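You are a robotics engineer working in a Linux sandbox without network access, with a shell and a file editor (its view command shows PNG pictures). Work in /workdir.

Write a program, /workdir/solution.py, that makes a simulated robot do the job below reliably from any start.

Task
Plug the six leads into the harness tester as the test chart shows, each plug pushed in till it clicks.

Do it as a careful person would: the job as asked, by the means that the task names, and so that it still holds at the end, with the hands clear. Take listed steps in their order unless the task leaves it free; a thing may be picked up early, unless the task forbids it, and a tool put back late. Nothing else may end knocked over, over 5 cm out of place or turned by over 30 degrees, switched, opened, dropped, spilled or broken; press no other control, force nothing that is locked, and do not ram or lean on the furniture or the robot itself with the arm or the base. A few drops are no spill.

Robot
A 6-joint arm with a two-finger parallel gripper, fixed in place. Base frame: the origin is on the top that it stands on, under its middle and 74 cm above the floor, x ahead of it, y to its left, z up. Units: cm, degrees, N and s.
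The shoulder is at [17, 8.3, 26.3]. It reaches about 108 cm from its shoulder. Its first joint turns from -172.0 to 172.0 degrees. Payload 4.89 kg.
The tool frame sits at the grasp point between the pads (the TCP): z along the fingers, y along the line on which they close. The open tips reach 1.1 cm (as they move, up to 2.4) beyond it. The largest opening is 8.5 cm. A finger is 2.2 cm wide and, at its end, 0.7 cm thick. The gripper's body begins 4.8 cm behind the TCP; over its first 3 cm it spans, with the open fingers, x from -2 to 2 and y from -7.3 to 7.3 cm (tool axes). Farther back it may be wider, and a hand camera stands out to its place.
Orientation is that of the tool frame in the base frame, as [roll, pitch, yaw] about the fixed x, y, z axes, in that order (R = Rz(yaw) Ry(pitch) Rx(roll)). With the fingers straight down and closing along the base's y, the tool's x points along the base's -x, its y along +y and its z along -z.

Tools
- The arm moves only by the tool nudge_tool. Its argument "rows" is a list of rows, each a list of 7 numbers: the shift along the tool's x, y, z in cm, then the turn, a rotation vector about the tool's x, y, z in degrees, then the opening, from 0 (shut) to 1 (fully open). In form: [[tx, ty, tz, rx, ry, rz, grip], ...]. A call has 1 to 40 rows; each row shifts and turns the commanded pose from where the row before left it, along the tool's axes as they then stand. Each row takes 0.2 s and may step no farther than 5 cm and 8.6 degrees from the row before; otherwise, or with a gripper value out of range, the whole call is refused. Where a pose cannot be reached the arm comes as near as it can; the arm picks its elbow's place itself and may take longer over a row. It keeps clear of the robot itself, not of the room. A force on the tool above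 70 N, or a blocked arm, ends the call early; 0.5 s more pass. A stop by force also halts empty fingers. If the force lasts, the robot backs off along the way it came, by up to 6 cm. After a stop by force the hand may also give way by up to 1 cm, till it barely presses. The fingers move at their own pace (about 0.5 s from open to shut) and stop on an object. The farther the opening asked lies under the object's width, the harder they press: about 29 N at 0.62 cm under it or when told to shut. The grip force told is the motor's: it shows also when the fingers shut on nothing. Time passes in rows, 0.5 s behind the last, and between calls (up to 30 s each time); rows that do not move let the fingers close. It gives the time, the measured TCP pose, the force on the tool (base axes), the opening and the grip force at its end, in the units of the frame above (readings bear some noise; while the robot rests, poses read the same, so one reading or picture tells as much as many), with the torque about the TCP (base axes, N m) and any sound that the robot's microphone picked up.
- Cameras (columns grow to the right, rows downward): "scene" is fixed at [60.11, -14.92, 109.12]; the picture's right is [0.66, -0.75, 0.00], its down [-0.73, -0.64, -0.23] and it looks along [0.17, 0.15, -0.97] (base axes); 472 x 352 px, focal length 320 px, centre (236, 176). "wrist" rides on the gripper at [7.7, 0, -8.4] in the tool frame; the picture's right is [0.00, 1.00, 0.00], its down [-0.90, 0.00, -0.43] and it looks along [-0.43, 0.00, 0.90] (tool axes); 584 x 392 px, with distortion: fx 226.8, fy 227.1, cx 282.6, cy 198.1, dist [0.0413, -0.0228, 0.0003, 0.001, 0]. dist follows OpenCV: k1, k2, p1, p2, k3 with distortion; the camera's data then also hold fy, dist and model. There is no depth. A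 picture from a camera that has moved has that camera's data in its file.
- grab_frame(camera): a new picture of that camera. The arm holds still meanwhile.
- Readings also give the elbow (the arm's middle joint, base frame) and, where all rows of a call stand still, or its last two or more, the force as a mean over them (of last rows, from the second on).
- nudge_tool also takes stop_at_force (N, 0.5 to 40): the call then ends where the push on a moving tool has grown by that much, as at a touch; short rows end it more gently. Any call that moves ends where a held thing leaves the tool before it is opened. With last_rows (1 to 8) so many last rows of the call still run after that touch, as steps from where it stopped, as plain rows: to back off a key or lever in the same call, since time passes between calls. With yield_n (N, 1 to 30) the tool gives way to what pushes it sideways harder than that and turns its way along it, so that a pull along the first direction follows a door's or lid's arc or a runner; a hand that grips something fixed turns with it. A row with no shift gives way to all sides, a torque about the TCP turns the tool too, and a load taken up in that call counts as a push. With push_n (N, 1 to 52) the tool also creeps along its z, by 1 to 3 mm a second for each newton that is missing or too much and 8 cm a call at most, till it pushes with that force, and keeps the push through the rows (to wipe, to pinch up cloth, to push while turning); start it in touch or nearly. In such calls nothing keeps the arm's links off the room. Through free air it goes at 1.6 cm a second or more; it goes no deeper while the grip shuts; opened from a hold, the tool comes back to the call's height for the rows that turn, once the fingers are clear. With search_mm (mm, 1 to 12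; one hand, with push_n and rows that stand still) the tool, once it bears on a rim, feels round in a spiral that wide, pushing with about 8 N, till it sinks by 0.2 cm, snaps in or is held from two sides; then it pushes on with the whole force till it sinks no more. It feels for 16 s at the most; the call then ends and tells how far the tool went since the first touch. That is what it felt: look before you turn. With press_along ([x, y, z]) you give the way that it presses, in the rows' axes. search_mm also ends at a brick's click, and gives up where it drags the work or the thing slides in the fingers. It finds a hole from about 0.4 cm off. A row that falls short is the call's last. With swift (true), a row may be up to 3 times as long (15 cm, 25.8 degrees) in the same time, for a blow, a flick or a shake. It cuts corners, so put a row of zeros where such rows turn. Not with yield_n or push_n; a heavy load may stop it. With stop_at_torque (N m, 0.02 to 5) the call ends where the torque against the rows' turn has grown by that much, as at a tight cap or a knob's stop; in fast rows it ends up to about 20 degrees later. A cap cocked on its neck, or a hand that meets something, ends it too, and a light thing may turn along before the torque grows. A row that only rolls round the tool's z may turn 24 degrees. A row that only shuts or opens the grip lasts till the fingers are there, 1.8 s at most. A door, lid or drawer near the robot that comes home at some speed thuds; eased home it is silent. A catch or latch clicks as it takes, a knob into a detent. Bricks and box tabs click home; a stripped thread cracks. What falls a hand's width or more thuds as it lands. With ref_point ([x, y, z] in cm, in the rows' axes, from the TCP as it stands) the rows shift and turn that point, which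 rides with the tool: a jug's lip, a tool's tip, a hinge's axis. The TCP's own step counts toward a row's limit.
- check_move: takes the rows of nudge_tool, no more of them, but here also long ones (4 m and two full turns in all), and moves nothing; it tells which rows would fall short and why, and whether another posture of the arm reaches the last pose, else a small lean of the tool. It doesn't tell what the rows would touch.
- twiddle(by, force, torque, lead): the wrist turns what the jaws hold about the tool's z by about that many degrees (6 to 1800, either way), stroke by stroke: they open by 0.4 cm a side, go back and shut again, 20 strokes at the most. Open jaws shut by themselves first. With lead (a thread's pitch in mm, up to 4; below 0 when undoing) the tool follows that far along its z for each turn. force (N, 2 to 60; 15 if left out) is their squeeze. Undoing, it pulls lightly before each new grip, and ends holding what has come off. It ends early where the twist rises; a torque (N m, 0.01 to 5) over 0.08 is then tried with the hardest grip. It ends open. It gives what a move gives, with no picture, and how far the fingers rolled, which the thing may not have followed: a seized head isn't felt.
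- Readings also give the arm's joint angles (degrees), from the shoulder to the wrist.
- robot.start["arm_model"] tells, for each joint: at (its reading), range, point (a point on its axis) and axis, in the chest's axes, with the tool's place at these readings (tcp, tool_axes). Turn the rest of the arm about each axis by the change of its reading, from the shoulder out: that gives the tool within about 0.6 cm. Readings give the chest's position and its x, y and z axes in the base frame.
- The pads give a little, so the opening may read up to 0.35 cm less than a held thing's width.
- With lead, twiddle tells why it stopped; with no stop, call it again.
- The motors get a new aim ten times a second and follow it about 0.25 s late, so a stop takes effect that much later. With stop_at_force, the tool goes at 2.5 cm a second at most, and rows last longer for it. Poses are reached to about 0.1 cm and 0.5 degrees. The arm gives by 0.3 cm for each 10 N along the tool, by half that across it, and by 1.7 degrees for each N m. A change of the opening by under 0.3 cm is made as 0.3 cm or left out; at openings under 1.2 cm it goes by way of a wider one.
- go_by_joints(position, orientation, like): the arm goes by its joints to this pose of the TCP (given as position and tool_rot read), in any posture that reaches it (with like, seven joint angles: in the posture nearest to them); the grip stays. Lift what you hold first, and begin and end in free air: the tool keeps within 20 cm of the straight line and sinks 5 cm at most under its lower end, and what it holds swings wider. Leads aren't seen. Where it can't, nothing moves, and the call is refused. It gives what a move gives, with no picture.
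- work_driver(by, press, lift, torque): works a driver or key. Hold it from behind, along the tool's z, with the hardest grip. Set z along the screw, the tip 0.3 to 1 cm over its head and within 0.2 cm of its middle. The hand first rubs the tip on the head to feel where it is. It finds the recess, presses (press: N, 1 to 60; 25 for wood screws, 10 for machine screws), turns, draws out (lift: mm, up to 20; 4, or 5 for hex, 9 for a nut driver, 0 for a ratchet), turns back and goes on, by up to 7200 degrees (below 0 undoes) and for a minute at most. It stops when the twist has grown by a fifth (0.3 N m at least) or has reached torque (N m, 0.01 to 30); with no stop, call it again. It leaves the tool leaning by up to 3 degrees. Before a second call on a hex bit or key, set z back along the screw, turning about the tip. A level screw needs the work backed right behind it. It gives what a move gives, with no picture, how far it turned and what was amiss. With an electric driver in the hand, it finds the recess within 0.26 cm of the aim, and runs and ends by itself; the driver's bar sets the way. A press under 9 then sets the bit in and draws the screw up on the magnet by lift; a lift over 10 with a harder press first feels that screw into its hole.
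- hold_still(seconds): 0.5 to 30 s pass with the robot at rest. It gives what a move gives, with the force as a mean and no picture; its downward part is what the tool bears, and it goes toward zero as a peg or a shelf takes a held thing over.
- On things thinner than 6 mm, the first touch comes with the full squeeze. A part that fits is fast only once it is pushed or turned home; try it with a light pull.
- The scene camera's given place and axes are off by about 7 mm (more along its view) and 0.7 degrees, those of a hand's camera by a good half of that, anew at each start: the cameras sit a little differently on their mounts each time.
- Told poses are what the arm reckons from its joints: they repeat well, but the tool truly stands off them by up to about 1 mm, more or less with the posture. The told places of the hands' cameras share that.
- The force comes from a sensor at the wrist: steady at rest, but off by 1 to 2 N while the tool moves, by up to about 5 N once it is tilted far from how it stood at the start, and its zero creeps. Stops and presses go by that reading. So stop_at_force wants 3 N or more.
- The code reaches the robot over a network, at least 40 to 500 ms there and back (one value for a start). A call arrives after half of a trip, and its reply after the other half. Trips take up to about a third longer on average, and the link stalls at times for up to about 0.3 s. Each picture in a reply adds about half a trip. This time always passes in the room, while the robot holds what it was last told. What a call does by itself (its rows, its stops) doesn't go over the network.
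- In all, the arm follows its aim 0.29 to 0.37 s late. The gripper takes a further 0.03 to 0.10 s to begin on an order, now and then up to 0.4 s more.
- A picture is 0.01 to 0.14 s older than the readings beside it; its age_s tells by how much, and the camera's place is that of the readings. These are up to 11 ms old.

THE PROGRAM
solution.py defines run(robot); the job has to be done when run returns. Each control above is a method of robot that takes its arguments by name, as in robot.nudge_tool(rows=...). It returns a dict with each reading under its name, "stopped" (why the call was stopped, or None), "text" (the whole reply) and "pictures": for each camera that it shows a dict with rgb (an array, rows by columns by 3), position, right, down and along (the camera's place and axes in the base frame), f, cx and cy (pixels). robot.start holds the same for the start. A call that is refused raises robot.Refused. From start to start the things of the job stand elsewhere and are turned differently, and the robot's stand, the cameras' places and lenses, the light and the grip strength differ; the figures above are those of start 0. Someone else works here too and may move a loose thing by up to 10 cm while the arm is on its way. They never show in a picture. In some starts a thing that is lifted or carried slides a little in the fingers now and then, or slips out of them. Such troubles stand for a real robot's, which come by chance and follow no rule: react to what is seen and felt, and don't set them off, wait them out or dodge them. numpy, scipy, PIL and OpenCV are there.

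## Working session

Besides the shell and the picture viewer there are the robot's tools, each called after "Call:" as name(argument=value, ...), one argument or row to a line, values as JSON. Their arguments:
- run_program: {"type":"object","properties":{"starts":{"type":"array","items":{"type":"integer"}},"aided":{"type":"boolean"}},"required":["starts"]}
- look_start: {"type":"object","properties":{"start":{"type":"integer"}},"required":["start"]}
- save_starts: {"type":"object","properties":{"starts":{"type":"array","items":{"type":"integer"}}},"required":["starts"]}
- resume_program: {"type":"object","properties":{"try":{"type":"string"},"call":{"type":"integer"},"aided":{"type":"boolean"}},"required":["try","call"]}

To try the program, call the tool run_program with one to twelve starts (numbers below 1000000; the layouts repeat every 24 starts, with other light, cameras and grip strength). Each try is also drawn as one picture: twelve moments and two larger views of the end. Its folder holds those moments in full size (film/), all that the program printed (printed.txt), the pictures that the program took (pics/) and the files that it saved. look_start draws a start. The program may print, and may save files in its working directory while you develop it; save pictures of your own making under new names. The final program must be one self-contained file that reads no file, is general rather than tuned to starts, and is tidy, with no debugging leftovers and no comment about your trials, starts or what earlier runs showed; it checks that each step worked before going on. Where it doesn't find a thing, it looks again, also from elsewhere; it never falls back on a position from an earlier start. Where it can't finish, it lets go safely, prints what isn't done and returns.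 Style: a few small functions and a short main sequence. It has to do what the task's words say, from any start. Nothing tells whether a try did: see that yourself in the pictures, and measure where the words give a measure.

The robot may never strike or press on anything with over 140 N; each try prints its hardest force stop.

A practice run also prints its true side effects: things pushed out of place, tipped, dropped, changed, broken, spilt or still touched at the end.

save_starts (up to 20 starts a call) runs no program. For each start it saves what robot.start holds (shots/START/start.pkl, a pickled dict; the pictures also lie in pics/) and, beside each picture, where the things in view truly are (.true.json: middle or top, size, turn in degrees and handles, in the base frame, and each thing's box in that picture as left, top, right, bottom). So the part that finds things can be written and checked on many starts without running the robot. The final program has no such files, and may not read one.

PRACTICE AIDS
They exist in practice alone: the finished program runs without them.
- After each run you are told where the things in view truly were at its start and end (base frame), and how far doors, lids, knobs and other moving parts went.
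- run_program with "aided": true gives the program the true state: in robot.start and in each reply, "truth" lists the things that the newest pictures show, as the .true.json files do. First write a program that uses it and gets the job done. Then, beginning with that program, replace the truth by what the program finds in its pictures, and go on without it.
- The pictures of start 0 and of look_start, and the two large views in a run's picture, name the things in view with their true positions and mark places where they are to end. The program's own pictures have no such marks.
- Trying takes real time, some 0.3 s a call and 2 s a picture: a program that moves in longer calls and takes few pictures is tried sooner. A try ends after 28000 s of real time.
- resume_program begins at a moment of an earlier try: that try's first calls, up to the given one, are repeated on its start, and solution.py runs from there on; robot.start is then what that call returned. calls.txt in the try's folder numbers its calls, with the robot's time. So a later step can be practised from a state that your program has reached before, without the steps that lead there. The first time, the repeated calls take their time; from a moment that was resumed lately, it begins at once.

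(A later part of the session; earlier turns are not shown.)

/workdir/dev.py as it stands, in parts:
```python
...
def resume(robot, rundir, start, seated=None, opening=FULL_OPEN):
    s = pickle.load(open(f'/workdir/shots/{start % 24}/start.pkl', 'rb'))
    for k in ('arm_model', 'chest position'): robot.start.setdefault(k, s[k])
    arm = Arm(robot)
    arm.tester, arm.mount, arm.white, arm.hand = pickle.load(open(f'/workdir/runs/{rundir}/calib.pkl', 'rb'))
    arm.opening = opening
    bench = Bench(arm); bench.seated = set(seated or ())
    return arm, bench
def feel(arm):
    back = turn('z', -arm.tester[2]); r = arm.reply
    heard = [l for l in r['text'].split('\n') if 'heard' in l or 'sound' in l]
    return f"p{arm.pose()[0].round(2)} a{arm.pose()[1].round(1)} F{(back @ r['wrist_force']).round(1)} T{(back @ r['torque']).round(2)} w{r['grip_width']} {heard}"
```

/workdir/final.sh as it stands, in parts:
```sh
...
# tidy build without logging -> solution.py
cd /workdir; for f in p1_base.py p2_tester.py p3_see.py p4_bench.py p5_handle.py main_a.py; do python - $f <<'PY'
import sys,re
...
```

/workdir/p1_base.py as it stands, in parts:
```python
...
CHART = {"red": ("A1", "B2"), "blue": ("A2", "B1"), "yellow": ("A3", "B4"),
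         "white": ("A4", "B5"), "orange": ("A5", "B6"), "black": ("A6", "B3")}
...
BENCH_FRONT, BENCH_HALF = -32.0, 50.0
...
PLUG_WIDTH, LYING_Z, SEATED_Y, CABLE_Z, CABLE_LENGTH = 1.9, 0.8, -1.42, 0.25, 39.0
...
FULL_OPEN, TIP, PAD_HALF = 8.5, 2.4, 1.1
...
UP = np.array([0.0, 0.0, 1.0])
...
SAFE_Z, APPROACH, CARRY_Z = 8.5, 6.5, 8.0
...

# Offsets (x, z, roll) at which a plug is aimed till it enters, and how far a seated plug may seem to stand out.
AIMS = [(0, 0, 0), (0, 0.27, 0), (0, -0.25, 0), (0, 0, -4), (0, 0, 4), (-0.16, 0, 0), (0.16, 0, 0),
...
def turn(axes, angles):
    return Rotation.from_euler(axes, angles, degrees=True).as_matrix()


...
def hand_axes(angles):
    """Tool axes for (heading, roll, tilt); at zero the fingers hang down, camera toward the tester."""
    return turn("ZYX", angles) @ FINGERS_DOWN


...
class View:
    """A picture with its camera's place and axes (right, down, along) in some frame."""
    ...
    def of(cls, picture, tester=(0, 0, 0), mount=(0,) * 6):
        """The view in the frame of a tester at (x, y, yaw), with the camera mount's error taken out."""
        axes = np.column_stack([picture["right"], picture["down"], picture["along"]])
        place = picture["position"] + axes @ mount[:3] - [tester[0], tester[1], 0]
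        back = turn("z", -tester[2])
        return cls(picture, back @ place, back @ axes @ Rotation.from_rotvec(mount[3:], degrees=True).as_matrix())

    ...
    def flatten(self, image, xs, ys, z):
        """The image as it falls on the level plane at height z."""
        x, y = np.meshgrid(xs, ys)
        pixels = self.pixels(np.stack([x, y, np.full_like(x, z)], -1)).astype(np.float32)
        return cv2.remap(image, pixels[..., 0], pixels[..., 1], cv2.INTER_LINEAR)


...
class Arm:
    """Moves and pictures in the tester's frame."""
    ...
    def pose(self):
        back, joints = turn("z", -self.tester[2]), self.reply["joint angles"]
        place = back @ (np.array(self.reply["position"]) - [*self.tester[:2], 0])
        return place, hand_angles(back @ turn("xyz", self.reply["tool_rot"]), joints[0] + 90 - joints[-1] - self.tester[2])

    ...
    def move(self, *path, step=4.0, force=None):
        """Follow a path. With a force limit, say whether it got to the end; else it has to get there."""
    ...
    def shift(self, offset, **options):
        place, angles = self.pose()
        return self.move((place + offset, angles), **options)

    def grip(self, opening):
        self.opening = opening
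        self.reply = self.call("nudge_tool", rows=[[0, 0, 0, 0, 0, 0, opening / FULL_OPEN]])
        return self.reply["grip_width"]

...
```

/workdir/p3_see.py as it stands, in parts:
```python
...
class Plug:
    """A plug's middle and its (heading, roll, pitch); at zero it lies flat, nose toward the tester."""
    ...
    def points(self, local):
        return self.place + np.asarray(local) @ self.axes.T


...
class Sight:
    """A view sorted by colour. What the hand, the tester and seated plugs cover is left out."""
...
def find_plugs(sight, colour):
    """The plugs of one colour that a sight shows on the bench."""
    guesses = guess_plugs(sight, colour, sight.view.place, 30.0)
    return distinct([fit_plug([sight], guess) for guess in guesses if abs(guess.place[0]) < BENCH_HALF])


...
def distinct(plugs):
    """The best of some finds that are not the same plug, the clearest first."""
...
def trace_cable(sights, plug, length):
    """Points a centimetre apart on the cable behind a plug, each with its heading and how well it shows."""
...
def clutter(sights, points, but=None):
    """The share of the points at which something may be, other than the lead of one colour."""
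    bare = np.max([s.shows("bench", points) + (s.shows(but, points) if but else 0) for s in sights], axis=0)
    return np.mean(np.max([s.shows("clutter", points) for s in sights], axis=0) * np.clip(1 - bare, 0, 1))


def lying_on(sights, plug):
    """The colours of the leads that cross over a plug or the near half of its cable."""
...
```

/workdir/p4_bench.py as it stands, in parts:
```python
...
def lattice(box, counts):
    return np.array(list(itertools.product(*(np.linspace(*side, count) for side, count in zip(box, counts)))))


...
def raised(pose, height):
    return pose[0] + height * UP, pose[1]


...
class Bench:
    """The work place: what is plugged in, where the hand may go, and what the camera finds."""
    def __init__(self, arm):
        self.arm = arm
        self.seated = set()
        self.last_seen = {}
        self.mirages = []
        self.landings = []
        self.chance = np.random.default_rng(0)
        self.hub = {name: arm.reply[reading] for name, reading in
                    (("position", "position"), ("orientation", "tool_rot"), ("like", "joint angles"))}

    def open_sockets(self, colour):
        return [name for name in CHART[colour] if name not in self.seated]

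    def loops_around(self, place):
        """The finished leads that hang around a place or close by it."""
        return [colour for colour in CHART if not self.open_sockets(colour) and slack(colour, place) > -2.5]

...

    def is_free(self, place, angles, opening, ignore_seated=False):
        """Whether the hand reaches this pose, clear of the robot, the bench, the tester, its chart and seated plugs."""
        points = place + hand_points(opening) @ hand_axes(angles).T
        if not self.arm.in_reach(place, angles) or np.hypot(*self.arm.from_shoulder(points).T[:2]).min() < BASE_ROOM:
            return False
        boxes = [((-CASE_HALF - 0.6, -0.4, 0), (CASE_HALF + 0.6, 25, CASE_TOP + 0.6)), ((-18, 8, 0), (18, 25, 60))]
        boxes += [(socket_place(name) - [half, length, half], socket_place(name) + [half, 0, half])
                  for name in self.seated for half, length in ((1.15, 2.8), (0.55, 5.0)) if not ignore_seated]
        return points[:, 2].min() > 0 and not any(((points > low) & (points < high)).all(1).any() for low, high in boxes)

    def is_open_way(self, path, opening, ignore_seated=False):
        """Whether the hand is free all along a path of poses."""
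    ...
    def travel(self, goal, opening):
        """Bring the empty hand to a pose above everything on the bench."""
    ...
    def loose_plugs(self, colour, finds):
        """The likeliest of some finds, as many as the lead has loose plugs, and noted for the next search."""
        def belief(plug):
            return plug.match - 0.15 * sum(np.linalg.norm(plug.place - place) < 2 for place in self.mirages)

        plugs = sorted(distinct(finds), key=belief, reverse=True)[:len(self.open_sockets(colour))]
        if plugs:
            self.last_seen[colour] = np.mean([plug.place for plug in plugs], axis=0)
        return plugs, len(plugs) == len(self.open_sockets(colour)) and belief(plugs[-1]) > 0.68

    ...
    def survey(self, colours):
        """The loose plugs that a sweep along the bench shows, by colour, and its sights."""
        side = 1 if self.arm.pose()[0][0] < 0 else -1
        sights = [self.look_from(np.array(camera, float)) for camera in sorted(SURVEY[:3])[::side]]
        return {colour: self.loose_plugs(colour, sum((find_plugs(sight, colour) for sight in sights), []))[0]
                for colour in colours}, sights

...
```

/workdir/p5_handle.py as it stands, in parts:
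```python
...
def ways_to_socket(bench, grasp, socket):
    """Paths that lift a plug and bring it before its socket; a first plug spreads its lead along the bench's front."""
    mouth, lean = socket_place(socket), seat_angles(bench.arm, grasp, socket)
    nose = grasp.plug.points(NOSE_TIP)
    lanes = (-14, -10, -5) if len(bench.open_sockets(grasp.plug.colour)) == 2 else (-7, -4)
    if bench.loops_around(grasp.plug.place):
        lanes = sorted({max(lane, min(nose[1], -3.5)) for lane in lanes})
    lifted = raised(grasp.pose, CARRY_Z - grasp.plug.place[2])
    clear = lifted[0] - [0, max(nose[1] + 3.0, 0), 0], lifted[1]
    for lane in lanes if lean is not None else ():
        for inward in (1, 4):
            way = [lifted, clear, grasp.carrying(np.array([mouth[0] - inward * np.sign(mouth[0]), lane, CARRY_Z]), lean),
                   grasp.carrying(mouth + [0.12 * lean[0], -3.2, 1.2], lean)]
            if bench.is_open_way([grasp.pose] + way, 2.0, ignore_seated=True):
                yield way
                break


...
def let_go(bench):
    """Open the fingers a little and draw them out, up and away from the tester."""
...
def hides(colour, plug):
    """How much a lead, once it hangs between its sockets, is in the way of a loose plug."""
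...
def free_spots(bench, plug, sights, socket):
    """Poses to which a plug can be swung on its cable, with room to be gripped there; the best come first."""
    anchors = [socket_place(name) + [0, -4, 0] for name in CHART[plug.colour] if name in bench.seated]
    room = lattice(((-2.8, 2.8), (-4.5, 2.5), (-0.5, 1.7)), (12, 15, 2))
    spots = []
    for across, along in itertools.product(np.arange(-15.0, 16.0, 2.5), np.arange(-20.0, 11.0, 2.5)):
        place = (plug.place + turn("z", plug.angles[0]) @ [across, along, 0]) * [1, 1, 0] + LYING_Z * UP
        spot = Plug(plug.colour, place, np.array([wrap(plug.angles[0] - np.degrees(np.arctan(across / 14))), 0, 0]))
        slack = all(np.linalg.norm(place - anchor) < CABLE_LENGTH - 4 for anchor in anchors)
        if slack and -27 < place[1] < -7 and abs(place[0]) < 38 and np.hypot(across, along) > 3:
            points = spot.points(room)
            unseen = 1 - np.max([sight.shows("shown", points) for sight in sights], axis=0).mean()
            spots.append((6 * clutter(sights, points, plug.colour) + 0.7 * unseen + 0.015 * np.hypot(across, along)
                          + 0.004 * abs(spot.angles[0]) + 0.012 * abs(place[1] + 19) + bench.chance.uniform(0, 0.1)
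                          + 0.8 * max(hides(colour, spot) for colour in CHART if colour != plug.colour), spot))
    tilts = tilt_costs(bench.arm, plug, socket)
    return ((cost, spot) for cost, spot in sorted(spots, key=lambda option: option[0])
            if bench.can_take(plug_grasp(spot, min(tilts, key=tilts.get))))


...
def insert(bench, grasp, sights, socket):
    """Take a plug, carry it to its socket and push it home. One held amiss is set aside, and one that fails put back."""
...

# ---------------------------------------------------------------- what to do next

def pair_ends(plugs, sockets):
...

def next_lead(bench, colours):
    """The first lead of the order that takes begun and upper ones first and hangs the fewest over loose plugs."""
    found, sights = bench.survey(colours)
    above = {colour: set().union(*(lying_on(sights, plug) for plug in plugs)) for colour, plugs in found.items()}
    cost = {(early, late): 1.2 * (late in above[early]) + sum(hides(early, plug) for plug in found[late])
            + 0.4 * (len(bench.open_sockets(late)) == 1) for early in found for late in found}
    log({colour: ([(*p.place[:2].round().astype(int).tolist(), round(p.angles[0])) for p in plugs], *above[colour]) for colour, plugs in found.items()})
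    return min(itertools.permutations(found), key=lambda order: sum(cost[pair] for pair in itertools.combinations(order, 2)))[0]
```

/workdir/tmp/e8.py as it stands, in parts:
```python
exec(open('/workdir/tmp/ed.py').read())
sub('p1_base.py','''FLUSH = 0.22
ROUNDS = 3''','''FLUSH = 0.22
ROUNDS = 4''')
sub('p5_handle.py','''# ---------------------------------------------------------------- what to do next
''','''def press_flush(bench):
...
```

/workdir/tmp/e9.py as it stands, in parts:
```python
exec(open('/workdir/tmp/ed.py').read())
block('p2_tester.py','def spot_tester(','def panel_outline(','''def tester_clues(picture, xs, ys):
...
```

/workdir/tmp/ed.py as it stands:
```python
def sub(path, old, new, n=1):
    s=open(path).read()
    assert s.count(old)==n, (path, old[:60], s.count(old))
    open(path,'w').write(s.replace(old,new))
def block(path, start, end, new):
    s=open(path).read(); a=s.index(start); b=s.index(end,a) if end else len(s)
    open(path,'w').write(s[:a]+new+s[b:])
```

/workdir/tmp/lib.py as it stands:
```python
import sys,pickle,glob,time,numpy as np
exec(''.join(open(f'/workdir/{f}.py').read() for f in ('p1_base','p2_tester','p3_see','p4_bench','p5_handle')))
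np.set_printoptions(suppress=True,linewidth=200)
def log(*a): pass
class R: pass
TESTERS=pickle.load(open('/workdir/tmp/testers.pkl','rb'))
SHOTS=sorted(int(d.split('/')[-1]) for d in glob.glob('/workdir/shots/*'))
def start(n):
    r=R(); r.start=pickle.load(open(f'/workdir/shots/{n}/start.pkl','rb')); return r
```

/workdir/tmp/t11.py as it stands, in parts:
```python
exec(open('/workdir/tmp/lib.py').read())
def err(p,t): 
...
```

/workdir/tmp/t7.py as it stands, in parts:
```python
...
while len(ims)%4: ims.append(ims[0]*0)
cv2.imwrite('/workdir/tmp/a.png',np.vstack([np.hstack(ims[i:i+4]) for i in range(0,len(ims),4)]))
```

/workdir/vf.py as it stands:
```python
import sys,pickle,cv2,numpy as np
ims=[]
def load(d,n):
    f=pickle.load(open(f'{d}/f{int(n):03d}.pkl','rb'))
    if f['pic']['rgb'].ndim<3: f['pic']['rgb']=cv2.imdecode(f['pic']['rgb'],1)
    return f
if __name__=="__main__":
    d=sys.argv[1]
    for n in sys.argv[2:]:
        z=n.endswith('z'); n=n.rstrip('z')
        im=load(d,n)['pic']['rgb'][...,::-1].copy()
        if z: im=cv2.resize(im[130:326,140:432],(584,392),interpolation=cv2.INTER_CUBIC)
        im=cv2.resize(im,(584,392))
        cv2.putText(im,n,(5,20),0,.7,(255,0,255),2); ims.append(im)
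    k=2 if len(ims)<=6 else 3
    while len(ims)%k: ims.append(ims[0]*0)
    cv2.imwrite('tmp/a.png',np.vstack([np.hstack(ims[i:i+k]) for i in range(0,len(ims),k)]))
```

Call:
run_program(
  starts=[88,85,93],
  aided=true,
)

```text
start 88: the program ran to its end; ended at 114 s after 69 calls; force stops 0; side effects: none; picture: runs/044_start88/film.png
truly, at the start (base frame, cm): red lead middle [88.7, 2.4, 0.3]; red plug middle [79.4, 10.7, 0.8], turned 35.0 degrees; red plug middle [84.0, 13.9, 0.8], turned 35.0 degrees; blue lead middle [36.8, -1.5, 0.3]; blue plug middle [41.0, 10.1, 0.8], turned -33.0 degrees; blue plug middle [45.7, 7.1, 0.8], turned -33.0 degrees; yellow lead middle [105.6, -2.9, 0.3]; yellow plug middle [102.8, 9.2, 0.8], turned 0.0 degrees; yellow plug middle [108.4, 9.2, 0.8], turned 0.0 degrees; white lead middle [54.0, 4.5, 0.3]; white plug middle [56.5, 16.6, 0.8], turned -25.0 degrees; white plug middle [61.6, 14.3, 0.8], turned -25.0 degrees; orange lead middle [70.1, -2.1, 0.3]; orange plug middle [66.6, 9.8, 0.8], turned 3.0 degrees; orange plug middle [72.2, 10.1, 0.8], turned 3.0 degrees; black lead middle [99.2, 3.7, 0.3]
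truly, at the end (base frame, cm): red lead middle [95.1, -6.9, 0.3]; red plug middle [85.8, 1.8, 0.8], turned 34.0 degrees; red plug middle [91.5, 4.7, 0.8], turned 32.0 degrees; blue lead middle [36.8, -1.5, 0.3]; blue plug middle [41.0, 10.1, 0.8], turned -33.0 degrees; blue plug middle [45.7, 7.1, 0.8], turned -33.0 degrees; yellow lead middle [105.8, -2.9, 0.3]; yellow plug middle [102.9, 9.3, 0.8], turned 3.0 degrees; yellow plug middle [108.4, 9.2, 0.8], turned 0.0 degrees; white lead middle [45.1, -14.0, 0.0]; white plug middle [47.1, -1.7, 0.8], turned -23.0 degrees; white plug middle [53.0, -4.3, 0.8], turned -26.0 degrees; orange lead middle [70.1, -2.1, 0.3]; orange plug middle [66.6, 9.8, 0.8], turned 3.0 degrees; orange plug middle [72.2, 10.1, 0.8], turned 3.0 degrees; black lead middle [99.5, 3.7, 0.3]

start 85: the program ran to its end; ended at 111 s after 75 calls; force stops 0; side effects: none; picture: runs/044_start85/film.png
truly, at the start (base frame, cm): red lead middle [82.9, -3.8, 0.4]; red plug middle [78.4, 7.8, 0.8], turned 9.0 degrees; red plug middle [84.2, 8.6, 0.8], turned 6.0 degrees; blue lead middle [50.9, -7.7, 0.3]; blue plug middle [45.9, 3.7, 0.8], turned 10.0 degrees; blue plug middle [51.4, 4.7, 0.8], turned 10.0 degrees; yellow lead middle [100.5, -2.5, 0.3]; yellow plug middle [107.7, 7.7, 0.8], turned -22.0 degrees; white lead middle [61.8, 4.8, 0.3]; white plug middle [56.2, 15.9, 0.8], turned 14.0 degrees; white plug middle [61.6, 17.1, 0.8], turned 14.0 degrees; orange lead middle [79.8, 2.5, 0.3]; orange plug middle [72.8, 12.5, 0.8], turned 21.0 degrees; orange plug middle [77.9, 14.8, 0.8], turned 22.0 degrees; black lead middle [85.7, 3.2, 0.5]; black plug middle [84.1, 15.1, 0.8], turned -2.0 degrees
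truly, at the end (base frame, cm): red lead middle [83.4, -3.2, 0.4]; red plug middle [78.0, 8.4, 0.8], turned 13.0 degrees; red plug middle [84.2, 8.9, 0.8], turned 14.0 degrees; blue lead middle [50.9, -7.7, 0.3]; blue plug middle [45.9, 3.7, 0.8], turned 10.0 degrees; blue plug middle [51.4, 4.7, 0.8], turned 10.0 degrees; yellow lead middle [100.5, -2.5, 0.3]; yellow plug middle [102.5, 9.8, 0.8], turned -22.0 degrees; yellow plug middle [107.7, 7.7, 0.8], turned -22.0 degrees; white lead middle [62.3, 1.7, 0.3]; white plug middle [56.8, 12.8, 0.8], turned 13.0 degrees; white plug middle [62.4, 14.1, 0.8], turned 13.0 degrees; orange lead middle [80.2, 3.4, 0.3]; orange plug middle [72.4, 13.3, 0.8], turned 26.0 degrees; orange plug middle [77.4, 15.3, 0.8], turned 25.0 degrees; black lead middle [85.6, 3.6, 0.5]

start 93: the program ran to its end; ended at 146 s after 78 calls; force stops 0; side effects: none; picture: runs/044_start93/film.png
truly, at the start (base frame, cm): red lead middle [34.8, 58.7, 0.3]; red plug middle [23.0, 55.1, 0.8], turned 94.0 degrees; red plug middle [22.6, 60.7, 0.8], turned 94.0 degrees; blue lead middle [46.5, 20.2, 0.3]; blue plug middle [34.4, 17.9, 0.8], turned 88.0 degrees; blue plug middle [34.6, 23.5, 0.8], turned 88.0 degrees; yellow lead middle [32.1, 84.1, 0.6]; yellow plug middle [19.7, 85.3, 0.8], turned 70.0 degrees; yellow plug middle [21.6, 90.6, 0.8], turned 72.0 degrees; white lead middle [33.8, 27.7, 0.3]; white plug middle [21.2, 26.5, 0.8], turned 78.0 degrees; white plug middle [22.4, 32.0, 0.8], turned 78.0 degrees; orange lead middle [32.5, 45.5, 0.3]; orange plug middle [20.4, 42.6, 0.8], turned 91.0 degrees; orange plug middle [20.4, 48.2, 0.8], turned 91.0 degrees; black lead middle [32.4, 80.0,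 0.3]
truly, at the end (base frame, cm): red lead middle [35.6, 58.7, 0.3]; red plug middle [24.5, 54.9, 0.8], turned 89.0 degrees; red plug middle [22.6, 60.7, 0.8], turned 93.0 degrees; blue lead middle [46.4, 20.4, 0.3]; blue plug middle [34.4, 17.9, 0.8], turned 88.0 degrees; blue plug middle [34.3, 23.5, 0.8], turned 91.0 degrees; yellow lead middle [31.8, 83.7, 0.6]; yellow plug middle [19.3, 85.3, 0.8], turned 66.0 degrees; yellow plug middle [21.6, 90.6, 0.8], turned 71.0 degrees; white lead middle [33.8, 27.7, 0.3]; white plug middle [21.2, 26.5, 0.8], turned 78.0 degrees; white plug middle [22.4, 32.0, 0.8], turned 78.0 degrees; orange lead middle [46.8, 45.5, 0.2]; orange plug middle [34.9, 42.0, 0.8], turned 92.0 degrees; orange plug middle [34.5, 48.2, 0.8], turned 91.0 degrees; black lead middle [32.6, 79.4, 0.3]
```

```bash
cd /workdir
grep -h 'SLID\|TROUBLE' runs/044_start*/log.txt | cut -c1-150; cat > tmp/t14.py <<'E'
exec(open('/workdir/tmp/lib.py').read())
sys.path.insert(0,'/workdir')
from vf import load
ims=[]
for k in range(24):
    d=[d for d in sorted(glob.glob('/workdir/runs/03[0-7]_start*')) if int(d.split('start')[1])%24==k and glob.glob(d+'/f010.pkl') and not d.split('/')[-1].startswith(('032','034','035'))][-1]
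    xs,ys=np.arange(-42,42,.2),np.arange(3,-39,-.2); out=None
    for n in (8,9,10):
        f=load(d,str(n)); v=View.of(f['pic'],f['tester'],f['mount']); im=v.flatten(f['pic']['rgb'],xs,ys,.4).astype(float)
        hand=pickle.load(open(d+'/calib.pkl','rb'))[3]
        w=v.flatten(np.float32(~hand),xs,ys,.4)*np.exp(-((xs-v.place[0])/9)**2)[None]+1e-12
        out=(im*w[...,None],w) if out is None else (out[0]+im*w[...,None],out[1]+w)
    im=np.uint8((out[0]/out[1][...,None]).clip(0,255))[...,::-1].copy(); cv2.putText(im,str(k),(3,30),0,.7,(255,0,255),2); ims.append(im)
cv2.imwrite('/workdir/tmp/a.png',np.vstack([np.hstack(ims[i:i+4]) for i in range(0,24,4)]))
E
python tmp/t14.py
```

```text
[c34 f11 t53 w30] SLID white 17.0 False p[-12.44 -22.69   2.33] a[13.1  0.2 -0.3] F[ 0.4 -0.7  0.6] T[ 0.06  0.04 -0.01] w3.59 []
[c46 f13 t69 w38] SLID orange 15.4 False p[  4.77 -19.75   2.75] a[21.1 -0.1 -0.1] F[ 0.8 -0.4  1.1] T[0.03 0.08 0.03] w3.59 []
[c58 f15 t85 w47] SLID red 8.2 False p[  7.24 -25.82   2.73] a[8.6 0.  0.3] F[ 0.4 -0.8  1.3] T[ 0.01  0.04 -0.01] w3.63 []
[c70 f17 t106 w61] SLID black 15.0 False p[ 10.28 -19.21   2.74] a[-2.4  0.2  0.4] F[-0.1 -0.2  1.8] T[0.   0.03 0.01] w3.63 []
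[c35 f11 t62 w37] SLID white 17.8 True p[-33.03 -38.8    1.74] a[-24.8   0.    0. ] F[-0.4  0.4 -0.3] T[-0.04 -0.06  0.  ] w3.6 []
[c47 f13 t78 w44] SLID orange 9.6 False p[ -5.78 -24.69   2.31] a[3.6 0.  0.2] F[-0.3 -0.1 -0.1] T[-0.01 -0.06  0.01] w3.6 []
[c60 f15 t101 w56] SLID red 16.3 False p[ 22.12 -31.33   2.33] a[34.9 -0.4 -0.2] F[-0.4  0.2  0. ] T[-0.02 -0.04  0.02] w3.63 []
[c67 f17 t110 w60] TROUBLE there is no way to a pose
[c36 f12 t65 w34] SLID white 13.6 False p[-24.87 -21.05   3.28] a[-11.9   0.    0.2] F[0.2 0.3 1.2] T[ 0.02  0.1  -0.05] w3.65 []
[c49 f14 t94 w48] SLID orange 14.1 True p[ -5.29 -39.85   1.81] a[ 0.6 -0.2 -0.3] F[0.8 0.3 0.5] T[-0.05  0.12 -0.05] w3.65 []
[c61 f16 t115 w58] SLID red 11.9 False p[  7.87 -23.7    2.47] a[ 3.3  0.  -0.3] F[ 1.1 -1.2  1.9] T[-0.04  0.19 -0.01] w3.65 []
[c73 f18 t138 w68] SLID black 15.3 False p[ 29.76 -19.93   2.68] a[22.7  0.1 -0.4] F[1.  0.2 1.6] T[-0.08  0.09 -0.02] w3.65 []
```

View /workdir/tmp/a.png

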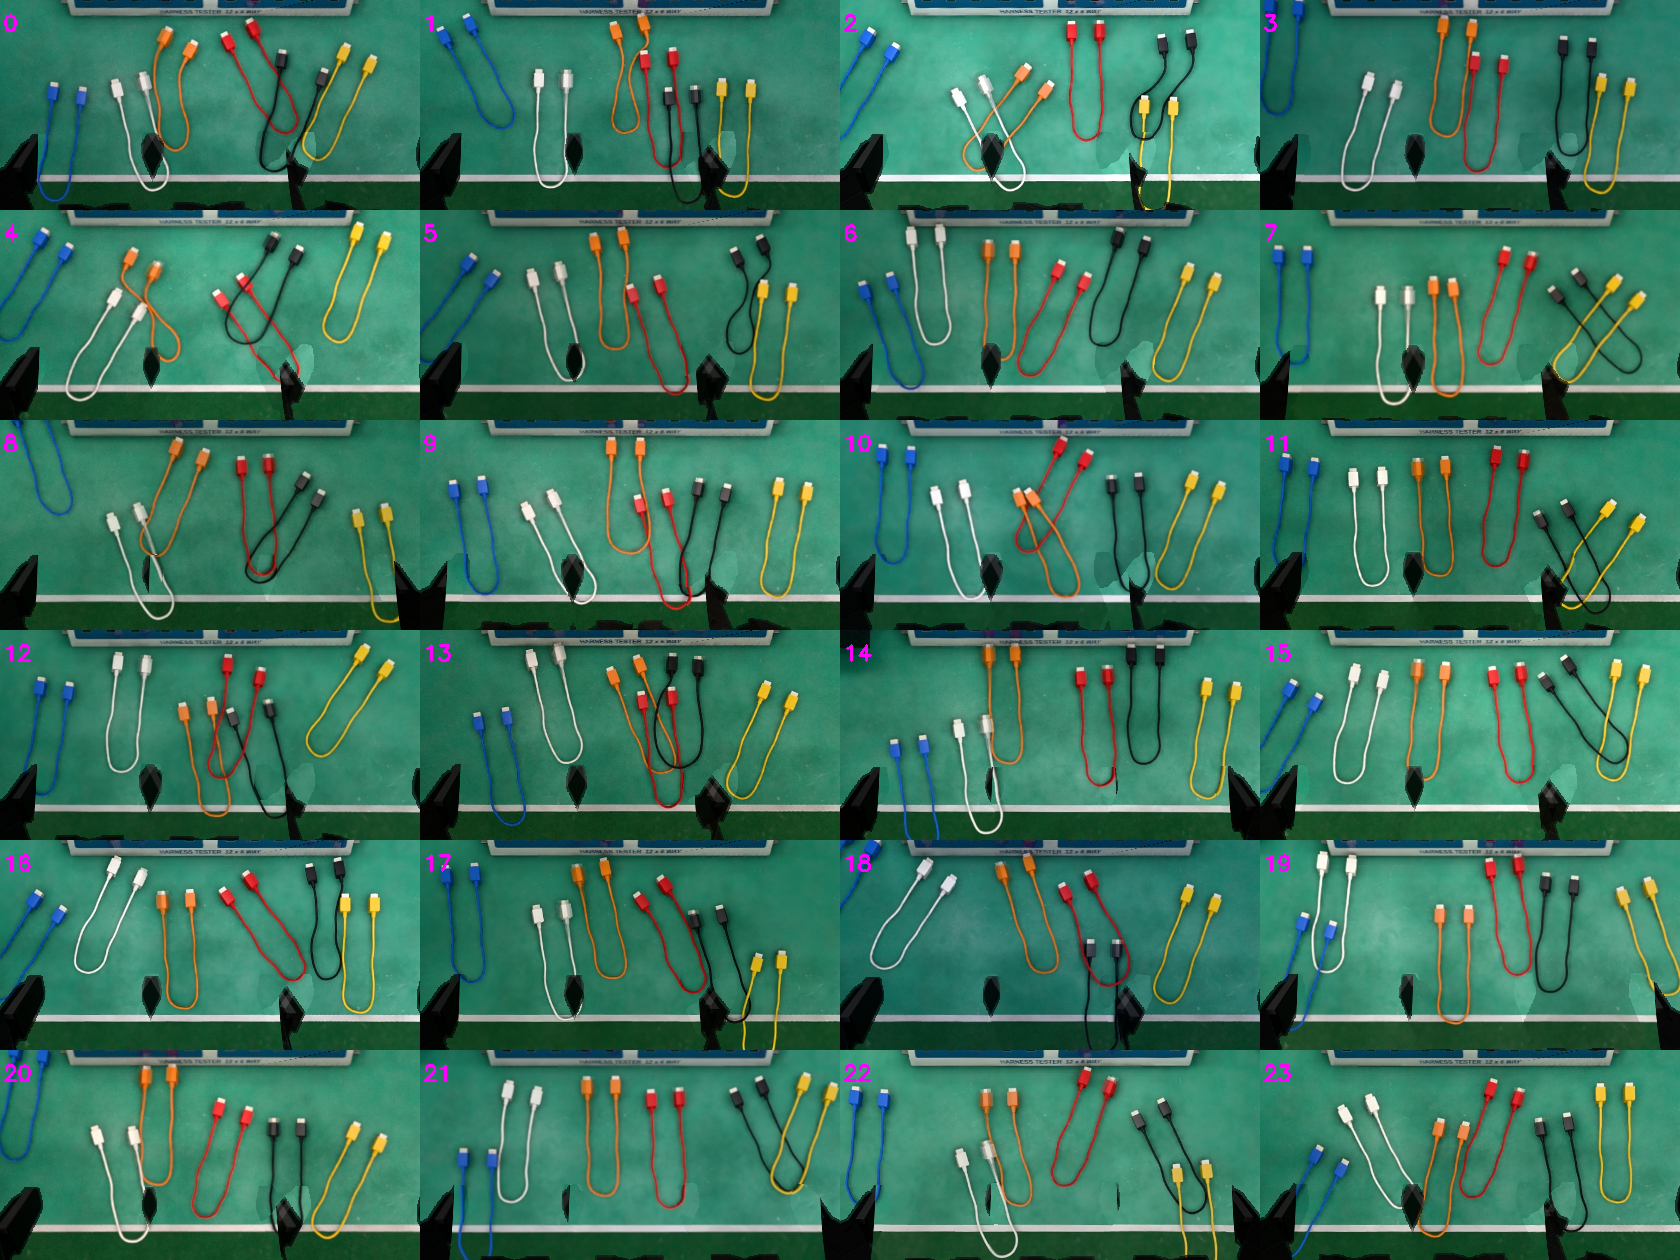

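```bash
cd /workdir
cat > tmp/e10.py <<'E'
exec(open('/workdir/tmp/ed.py').read())
sub('p1_base.py','''# Offsets (x, z, roll)''','''# The opening with which the fingers fill a lead's bend, their tilt, and how far to the front its plugs may be drawn.
HOOK_OPENING, HOOK_TILT, PARKING_Y = 3.4, -12, -24.0

# Offsets (x, z, roll)''')
sub('p4_bench.py','''        self.last_seen = {}
''','''        self.last_seen = {}
        self.loose = {}
''')
sub('p4_bench.py','''        plugs = sorted(distinct(finds), key=belief, reverse=True)[:len(self.open_sockets(colour))]
''','''        plugs = self.loose[colour] = sorted(distinct(finds), key=belief, reverse=True)[:len(self.open_sockets(colour))]
''')
sub('p4_bench.py','''    def is_free(self,''','''    def would_loop(self, plug, place):
        """Whether moving a plug to some place takes it up to or across its lead's other plug."""
        sides = [(np.array([plug.place, place]) - other.place) @ other.axes[:, 0] for other in self.loose.get(plug.colour, ())
                 if 1.6 < np.linalg.norm(other.place - plug.place) < 14]
        return any(after * np.sign(before) < min(abs(before), 3.5) for before, after in sides)

    def is_free(self,''')
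sub('p5_handle.py','''        if slack and -27 < place[1] < -7 and abs(place[0]) < 38 and np.hypot(across, along) > 3:
''','''        if slack and -27 < place[1] < -7 and abs(place[0]) < 38 and np.hypot(across, along) > 3:
''')
sub('p5_handle.py','''                          + 0.8 * max(hides(colour, spot) for colour in CHART if colour != plug.colour), spot))''',
'''                          + 0.8 * max(hides(colour, spot) for colour in CHART if colour != plug.colour)
                          + 2 * bench.would_loop(plug, place), spot))''')
sub('p5_handle.py','''            if bench.is_open_way([grasp.pose] + way, 2.0, ignore_seated=True):
                yield way
                break
''','''            arch = [raised(np.split(np.average([np.concatenate(pose) for pose in way[1:3]], 0, [1 - share, share]), 2), height)
                    for share, height in ((0.15, 17), (0.6, 14))] * (lane == -14)
            if bench.is_open_way([grasp.pose] + way, 2.0, ignore_seated=True):
                yield way[:2] + arch * bench.is_open_way([way[1], *arch, way[2]], 2.0) + way[2:]
                break
''')
sub('p5_handle.py','''# ---------------------------------------------------------------- what to do next
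''','''# ---------------------------------------------------------------- drawing a lead out of the way

def hook_pose(place, heading):
    """The pose that has the fingertips just over the bench at some place, and lower beyond the bench's edge."""
    axes = hand_axes((heading, 0, HOOK_TILT))
    height = 0.04 if place[1] > BENCH_FRONT - 6 else -0.4
    return [*place[:2], height - PAD_HALF * axes[2, 0]] - TIP * axes[:, 2], np.array([heading, 0, HOOK_TILT])


def hook_spots(plugs, sights):
    """Bare places between the two legs of a loose lead, from its bend on, each with its distance from the bend."""
    footprint = lattice(((-1.3, 1.3), (-1.3, 1.3), (0.1, 0.4)), (9, 9, 2))
    legs = [[point for point, _, _ in trace_cable(sights, plug, 15)] for plug in plugs]
    for step, (left, right) in reversed(list(enumerate(zip(*legs)))[7:]):
        place = (left + right) / 2 * [1, 1, 0]
        if 3.2 < np.linalg.norm(left - right) < 9 and place[1] > BENCH_FRONT + 1 and clutter(sights, place + footprint) < 0.06:
            yield place, 15.0 - step


def drags(bench, plugs, sights):
    """Ways to draw a loose lead to the front by its bend: each a cost, the plugs as they would trail, and a path."""
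    if len(plugs) < 2 or any(bench.loops_around(plug.place) for plug in plugs):
        return
    body, fingers, room = (lattice(((-half, half), span, (-0.6, 0)), (13, 13, 2))
                           for half, span in ((1.0, (-2, 0)), (2.6, (-2, 0)), (2.4, (-3.5, 2.5))))
    for (landing, rest), way in itertools.product(itertools.islice(hook_spots(plugs, sights), 1), (0, -18, 18)):
        rod = (plugs[0].place + plugs[1].place) / 2 - landing
        heading, colour = np.degrees(np.arctan2(-rod[0], rod[1])), plugs[0].colour
        bend = landing - rest * turn("z", heading)[:, 1]
        path = [hook_pose(landing, heading)]
        cost = 0.2 + 0.003 * abs(way) + 0.5 * sum(np.linalg.norm(landing - old) < 3 for old, _ in bench.landings)
        for far in range(-2 * int(rest / 2), 25, 2):
            swing = way - heading + 2 * np.degrees(np.arctan(np.tan(np.radians(heading - way) / 2) * np.exp(-max(far, 0) / 18)))
            place = bend - far * turn("z", way if far > 0 else heading)[:, 1]
            path = path + [hook_pose(place, heading + swing)]
            trailing = [Plug(colour, place + turn("z", swing) @ (plug.place - bend), plug.angles + [swing, 0, 0]) for plug in plugs]
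            if not bench.is_free(*raised(path[-1], 1), HOOK_OPENING) or min(plug.place[1] for plug in trailing) < PARKING_Y * (far > 0) - 99 * (far <= 0):
                break
            cost += 4 * clutter(sights, place + LYING_Z * UP + fingers @ turn("z", heading + swing).T, colour)
            if far > 0:
                cost += 0.01 + 2 * sum(clutter(sights, plug.points(body), colour) for plug in trailing)
                yield cost + 4 * sum(clutter(sights, plug.points(room), colour) for plug in trailing), trailing, path


def draw_back(bench, path):
    """Set the shut fingers down inside a lead's bend, open them to its width and draw it along a path."""
    arm = bench.arm
    bench.landings.append((path[0][0] * [1, 1, 0], UP))
    bench.travel(raised(path[0], APPROACH), 0.6)
    arm.move(raised(path[0], 2))
    if arm.move(raised(path[0], 0.2), step=0.5, force=6):
        arm.grip(HOOK_OPENING)
        if not arm.move(*path, step=0.5, force=8):
            log("hook stopped", feel(arm), path[-1][0].round(1))
        arm.shift(0.8 * turn("z", arm.pose()[1][0])[:, 1] + 0.2 * UP, step=0.5, force=8)
    arm.grip(1.6)
    let_go(bench)


# ---------------------------------------------------------------- what to do next
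''')
s=open('/workdir/p5_handle.py').read()
s=s[:s.index('def next_lead(')]+'''def plan_leads(bench, found, sights):
    """The best lead to plug in next, and the path of a drag that should come before it, if any.

    The best order takes begun and upper leads first and hangs the fewest over loose plugs, where they lie or are drawn to.
    """
    above = {colour: set().union(*(lying_on(sights, plug) for plug in plugs)) for colour, plugs in found.items()}
    options = {colour: [(0.0, plugs, None), *drags(bench, plugs, sights)] for colour, plugs in found.items()}
    harm = {(early, late): np.array([sum(hides(early, plug) for plug in plugs) for _, plugs, _ in options[late]])
            + 1.2 * (late in above[early]) + 0.4 * (len(bench.open_sockets(late)) == 1) for early in found for late in found}

    def costs(order):
        return [np.array([option[0] for option in options[late]]) + sum(harm[early, late] for early in order[:number])
                for number, late in enumerate(order)]

    order = min(itertools.permutations(found), key=lambda order: sum(cost.min() for cost in costs(order)))
    chosen = [options[colour][cost.argmin()] for colour, cost in zip(order, costs(order))]
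    log({colour: ([(*p.place[:2].round().astype(int).tolist(), round(p.angles[0])) for p in plugs], *above[colour]) for colour, plugs in found.items()})
    log("ORDER", [f"{colour} {cost.min():.1f}" + (f" drag({option[0]:.1f} to {option[1][0].place[:2].round()})" if option[2] else "") for colour, cost, option in zip(order, costs(order), chosen)])
    return order[0], min((option for option in chosen if option[2]), key=lambda option: option[0], default=[None])[-1]


def next_lead(bench, colours):
    """Draw back the leads that would come to lie under others, and give the lead to plug in next."""
    for _ in colours:
        colour, path = plan_leads(bench, *bench.survey(colours))
        if path is None:
            break
        try:
            draw_back(bench, path)
        except Trouble as trouble:
            log("TROUBLE", trouble)
            let_go(bench)
    return colour
'''
open('/workdir/p5_handle.py','w').write(s)
E
python tmp/e10.py; cat > tmp/t15.py <<'E'
exec(open('/workdir/tmp/lib.py').read())
sys.path.insert(0,'/workdir')
from vf import load
def log(*a):
    if a[0]=='ORDER': print(k,*a[1],sep=' | ')
ims=[]
for k in (range(24) if len(sys.argv)<2 else map(int,sys.argv[1:])):
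    d=[d for d in sorted(glob.glob('/workdir/runs/03[0-7]_start*')) if int(d.split('start')[1])%24==k and glob.glob(d+'/f010.pkl') and not d.split('/')[-1].startswith(('032','034','035'))][-1]
    arm=Arm(start(k)); arm.tester,arm.mount,arm.white,arm.hand=pickle.load(open(d+'/calib.pkl','rb')); bench=Bench(arm)
    n=int([l for l in open(d+'/log.txt') if '] {' in l][0].split()[1][1:])
    sights=[Sight(View.of(load(d,str(i))['pic'],arm.tester,arm.mount),arm.white,arm.hand) for i in (n-2,n-1,n)]
    t0=time.time()
    found={c:bench.loose_plugs(c,sum((find_plugs(s,c) for s in sights),[]))[0] for c in CHART}
    t1=time.time(); plan_leads(bench,found,sights)
    print('   no drag:',[c for c in ('white','orange','red','black') if not list(drags(bench,found[c],sights))], round(t1-t0,1),round(time.time()-t1,1))
E
python tmp/t15.py
```

```text
0 | red 0.0 | black 0.0 | yellow 0.0 | white 1.0 | orange 1.4 drag(1.4 to [ -3. -22.]) | blue 0.0
   no drag: ['white', 'black'] 4.2 1.0
1 | red 0.0 | white 0.3 drag(0.3 to [-13. -19.]) | orange 2.0 | blue 0.0 | yellow 0.1 | black 0.4 drag(0.4 to [  8. -22.])
   no drag: [] 4.1 2.0
2 | black 0.0 | orange 1.3 | yellow 0.0 | white 2.4 | red 1.5 drag(1.4 to [ 12. -23.]) | blue 0.0
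   no drag: ['white', 'black'] 3.7 1.3
3 | red 0.0 | orange 1.0 | yellow 0.0 | white 0.3 drag(0.3 to [-16. -17.]) | blue 0.0 | black 0.6 drag(0.6 to [ 22. -23.])
   no drag: [] 3.7 1.8
4 | red 0.0 | black 1.0 | orange 1.6 | yellow 0.9 | white 0.0 | blue 0.6 drag(0.6 to [-30.  -7.])
   no drag: ['orange', 'black'] 4.0 1.2
5 | red 0.0 | yellow 0.0 | black 0.0 | white 1.6 drag(0.4 to [-12. -20.]) | orange 2.4 drag(2.4 to [ -8. -21.]) | blue 0.0
   no drag: ['black'] 4.6 1.7
6 | red 0.0 | orange 1.0 | blue 0.0 | yellow 0.0 | white 0.4 drag(0.4 to [-25. -17.]) | black 0.3 drag(0.3 to [ 15. -22.])
   no drag: [] 4.2 2.2
7 | orange 0.0 | yellow 0.0 | white 0.0 | red 1.0 drag(1.0 to [  5. -22.]) | blue 0.0 | black 0.9
   no drag: ['white', 'black'] 4.3 2.3
8 | red 0.0 | orange 1.0 | yellow 0.0 | black 1.1 | white 1.7 | blue 0.0
   no drag: [] 3.8 1.6
9 | orange 0.0 | red 1.8 | yellow 0.0 | white 0.3 drag(0.3 to [-13. -19.]) | blue 0.0 | black 2.4 drag(1.2 to [ 18. -20.])
   no drag: [] 3.9 1.6
10 | orange 0.0 | red 2.2 | yellow 0.0 | white 0.3 drag(0.3 to [-16. -17.]) | blue 0.5 drag(0.5 to [-34. -11.]) | black 0.2 drag(0.2 to [ 18. -18.])
   no drag: [] 4.0 2.8
11 | orange 0.0 | white 0.0 | red 0.9 drag(0.9 to [  5. -21.]) | blue 0.0 | yellow 0.0 | black 0.1
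   no drag: ['black'] 4.8 2.0
12 | orange 0.0 | red 2.2 | yellow 0.0 | white 0.3 drag(0.3 to [-14. -18.]) | blue 0.0 | black 0.6 drag(0.6 to [  5. -19.])
   no drag: [] 3.9 1.7
13 | orange 0.0 | black 2.2 | white 0.0 | red 4.0 drag(2.4 to [  5. -24.]) | blue 0.0 | yellow 0.0
   no drag: ['black'] 7.9 3.6
14 | orange 0.0 | yellow 0.0 | white 0.0 | red 1.5 drag(1.5 to [ 11. -21.]) | blue 0.0 | black 0.3 drag(0.3 to [ 22. -19.])
   no drag: [] 4.2 1.6
15 | red 0.0 | black 0.0 | yellow 1.2 | white 0.3 drag(0.3 to [-19. -15.]) | orange 1.8 drag(1.8 to [ -4. -21.]) | blue 0.0
   no drag: ['black'] 3.4 1.3
16 | black 0.0 | orange 1.0 | white 0.0 | red 1.1 drag(1.1 to [ 15. -22.]) | blue 0.0 | yellow 0.0
   no drag: ['black'] 3.5 1.6
17 | orange 0.0 | white 0.0 | red 0.9 drag(0.9 to [ 12. -22.]) | blue 0.0 | yellow 0.0 | black 1.2 drag(1.2 to [ 20. -18.])
   no drag: [] 3.9 1.9
18 | red 0.0 | orange 1.0 | blue 0.0 | yellow 0.4 | white 0.3 drag(0.3 to [-24. -12.]) | black 1.2
   no drag: ['red'] 5.3 1.5
19 | orange 0.0 | yellow 0.0 | white 0.0 | red 1.5 drag(1.5 to [  4. -20.]) | blue 1.2 | black 0.3 drag(0.3 to [ 21. -18.])
   no drag: ['white'] 4.3 1.7
20 | red 0.0 | black 0.0 | yellow 0.0 | white 0.6 | orange 2.3 drag(2.3 to [-11. -21.]) | blue 0.0
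   no drag: [] 3.5 1.7
21 | red 0.0 | yellow 0.0 | black 0.1 | white 0.3 drag(0.3 to [-20. -15.]) | orange 1.4 drag(1.4 to [ -4. -21.]) | blue 0.0
   no drag: [] 4.4 2.0
22 | orange 0.0 | yellow 0.0 | white 0.0 | red 1.1 drag(1.1 to [  5. -20.]) | blue 0.0 | black 0.5 drag(0.5 to [ 20. -16.])
   no drag: [] 3.7 1.9
23 | red 0.0 | yellow 0.0 | black 0.0 | white 0.3 drag(0.3 to [-16. -18.]) | orange 1.9 drag(1.8 to [ -3. -20.]) | blue 0.0
   no drag: [] 4.7 1.7
```

```bash
cd /workdir && ls && wc -l p*.py dev.py main_a.py && cat build.sh final.sh
```

```text
__pycache__
build.sh
data.py
dev.py
edge.py
final.sh
find0.py
geo0.py
geo1.py
geo2.py
lg.sh
lib0.py
main_a.py
main_x.py
ms.sh
old
p1_base.py
p2_tester.py
p3_see.py
p4_bench.py
p5_handle.py
pics
runs
seat.py
shots
sm.sh
sn.sh
solution.py
start0
stats.py
tm.py
tmp
tt.py
tv.py
vf.py
vg.py
vm.py
  244 p1_base.py
  121 p2_tester.py
  286 p3_see.py
  176 p4_bench.py
  735 p5_handle.py
   56 dev.py
   46 main_a.py
 1664 total
#!/bin/bash
cd /workdir; cat p1_base.py p2_tester.py p3_see.py p4_bench.py p5_handle.py dev.py ${1:-main_a.py} > solution.py; python -m py_compile solution.py; python -m pyflakes solution.py 2>/dev/null
#!/bin/bash
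# tidy build without logging -> solution.py
cd /workdir; for f in p1_base.py p2_tester.py p3_see.py p4_bench.py p5_handle.py main_a.py; do python - $f <<'PY'
import sys,re
s=''.join(l for l in open(sys.argv[1]) if not re.match(r'\s*log\(',l))
print(s.strip('\n')+'\n\n')
PY
done | python -c "import sys;print(sys.stdin.read().rstrip('\n'))" > solution.py; python -m py_compile solution.py; python -m pyflakes solution.py 2>/dev/null; grep -n 'log(\|truth\|feel(' solution.py
```

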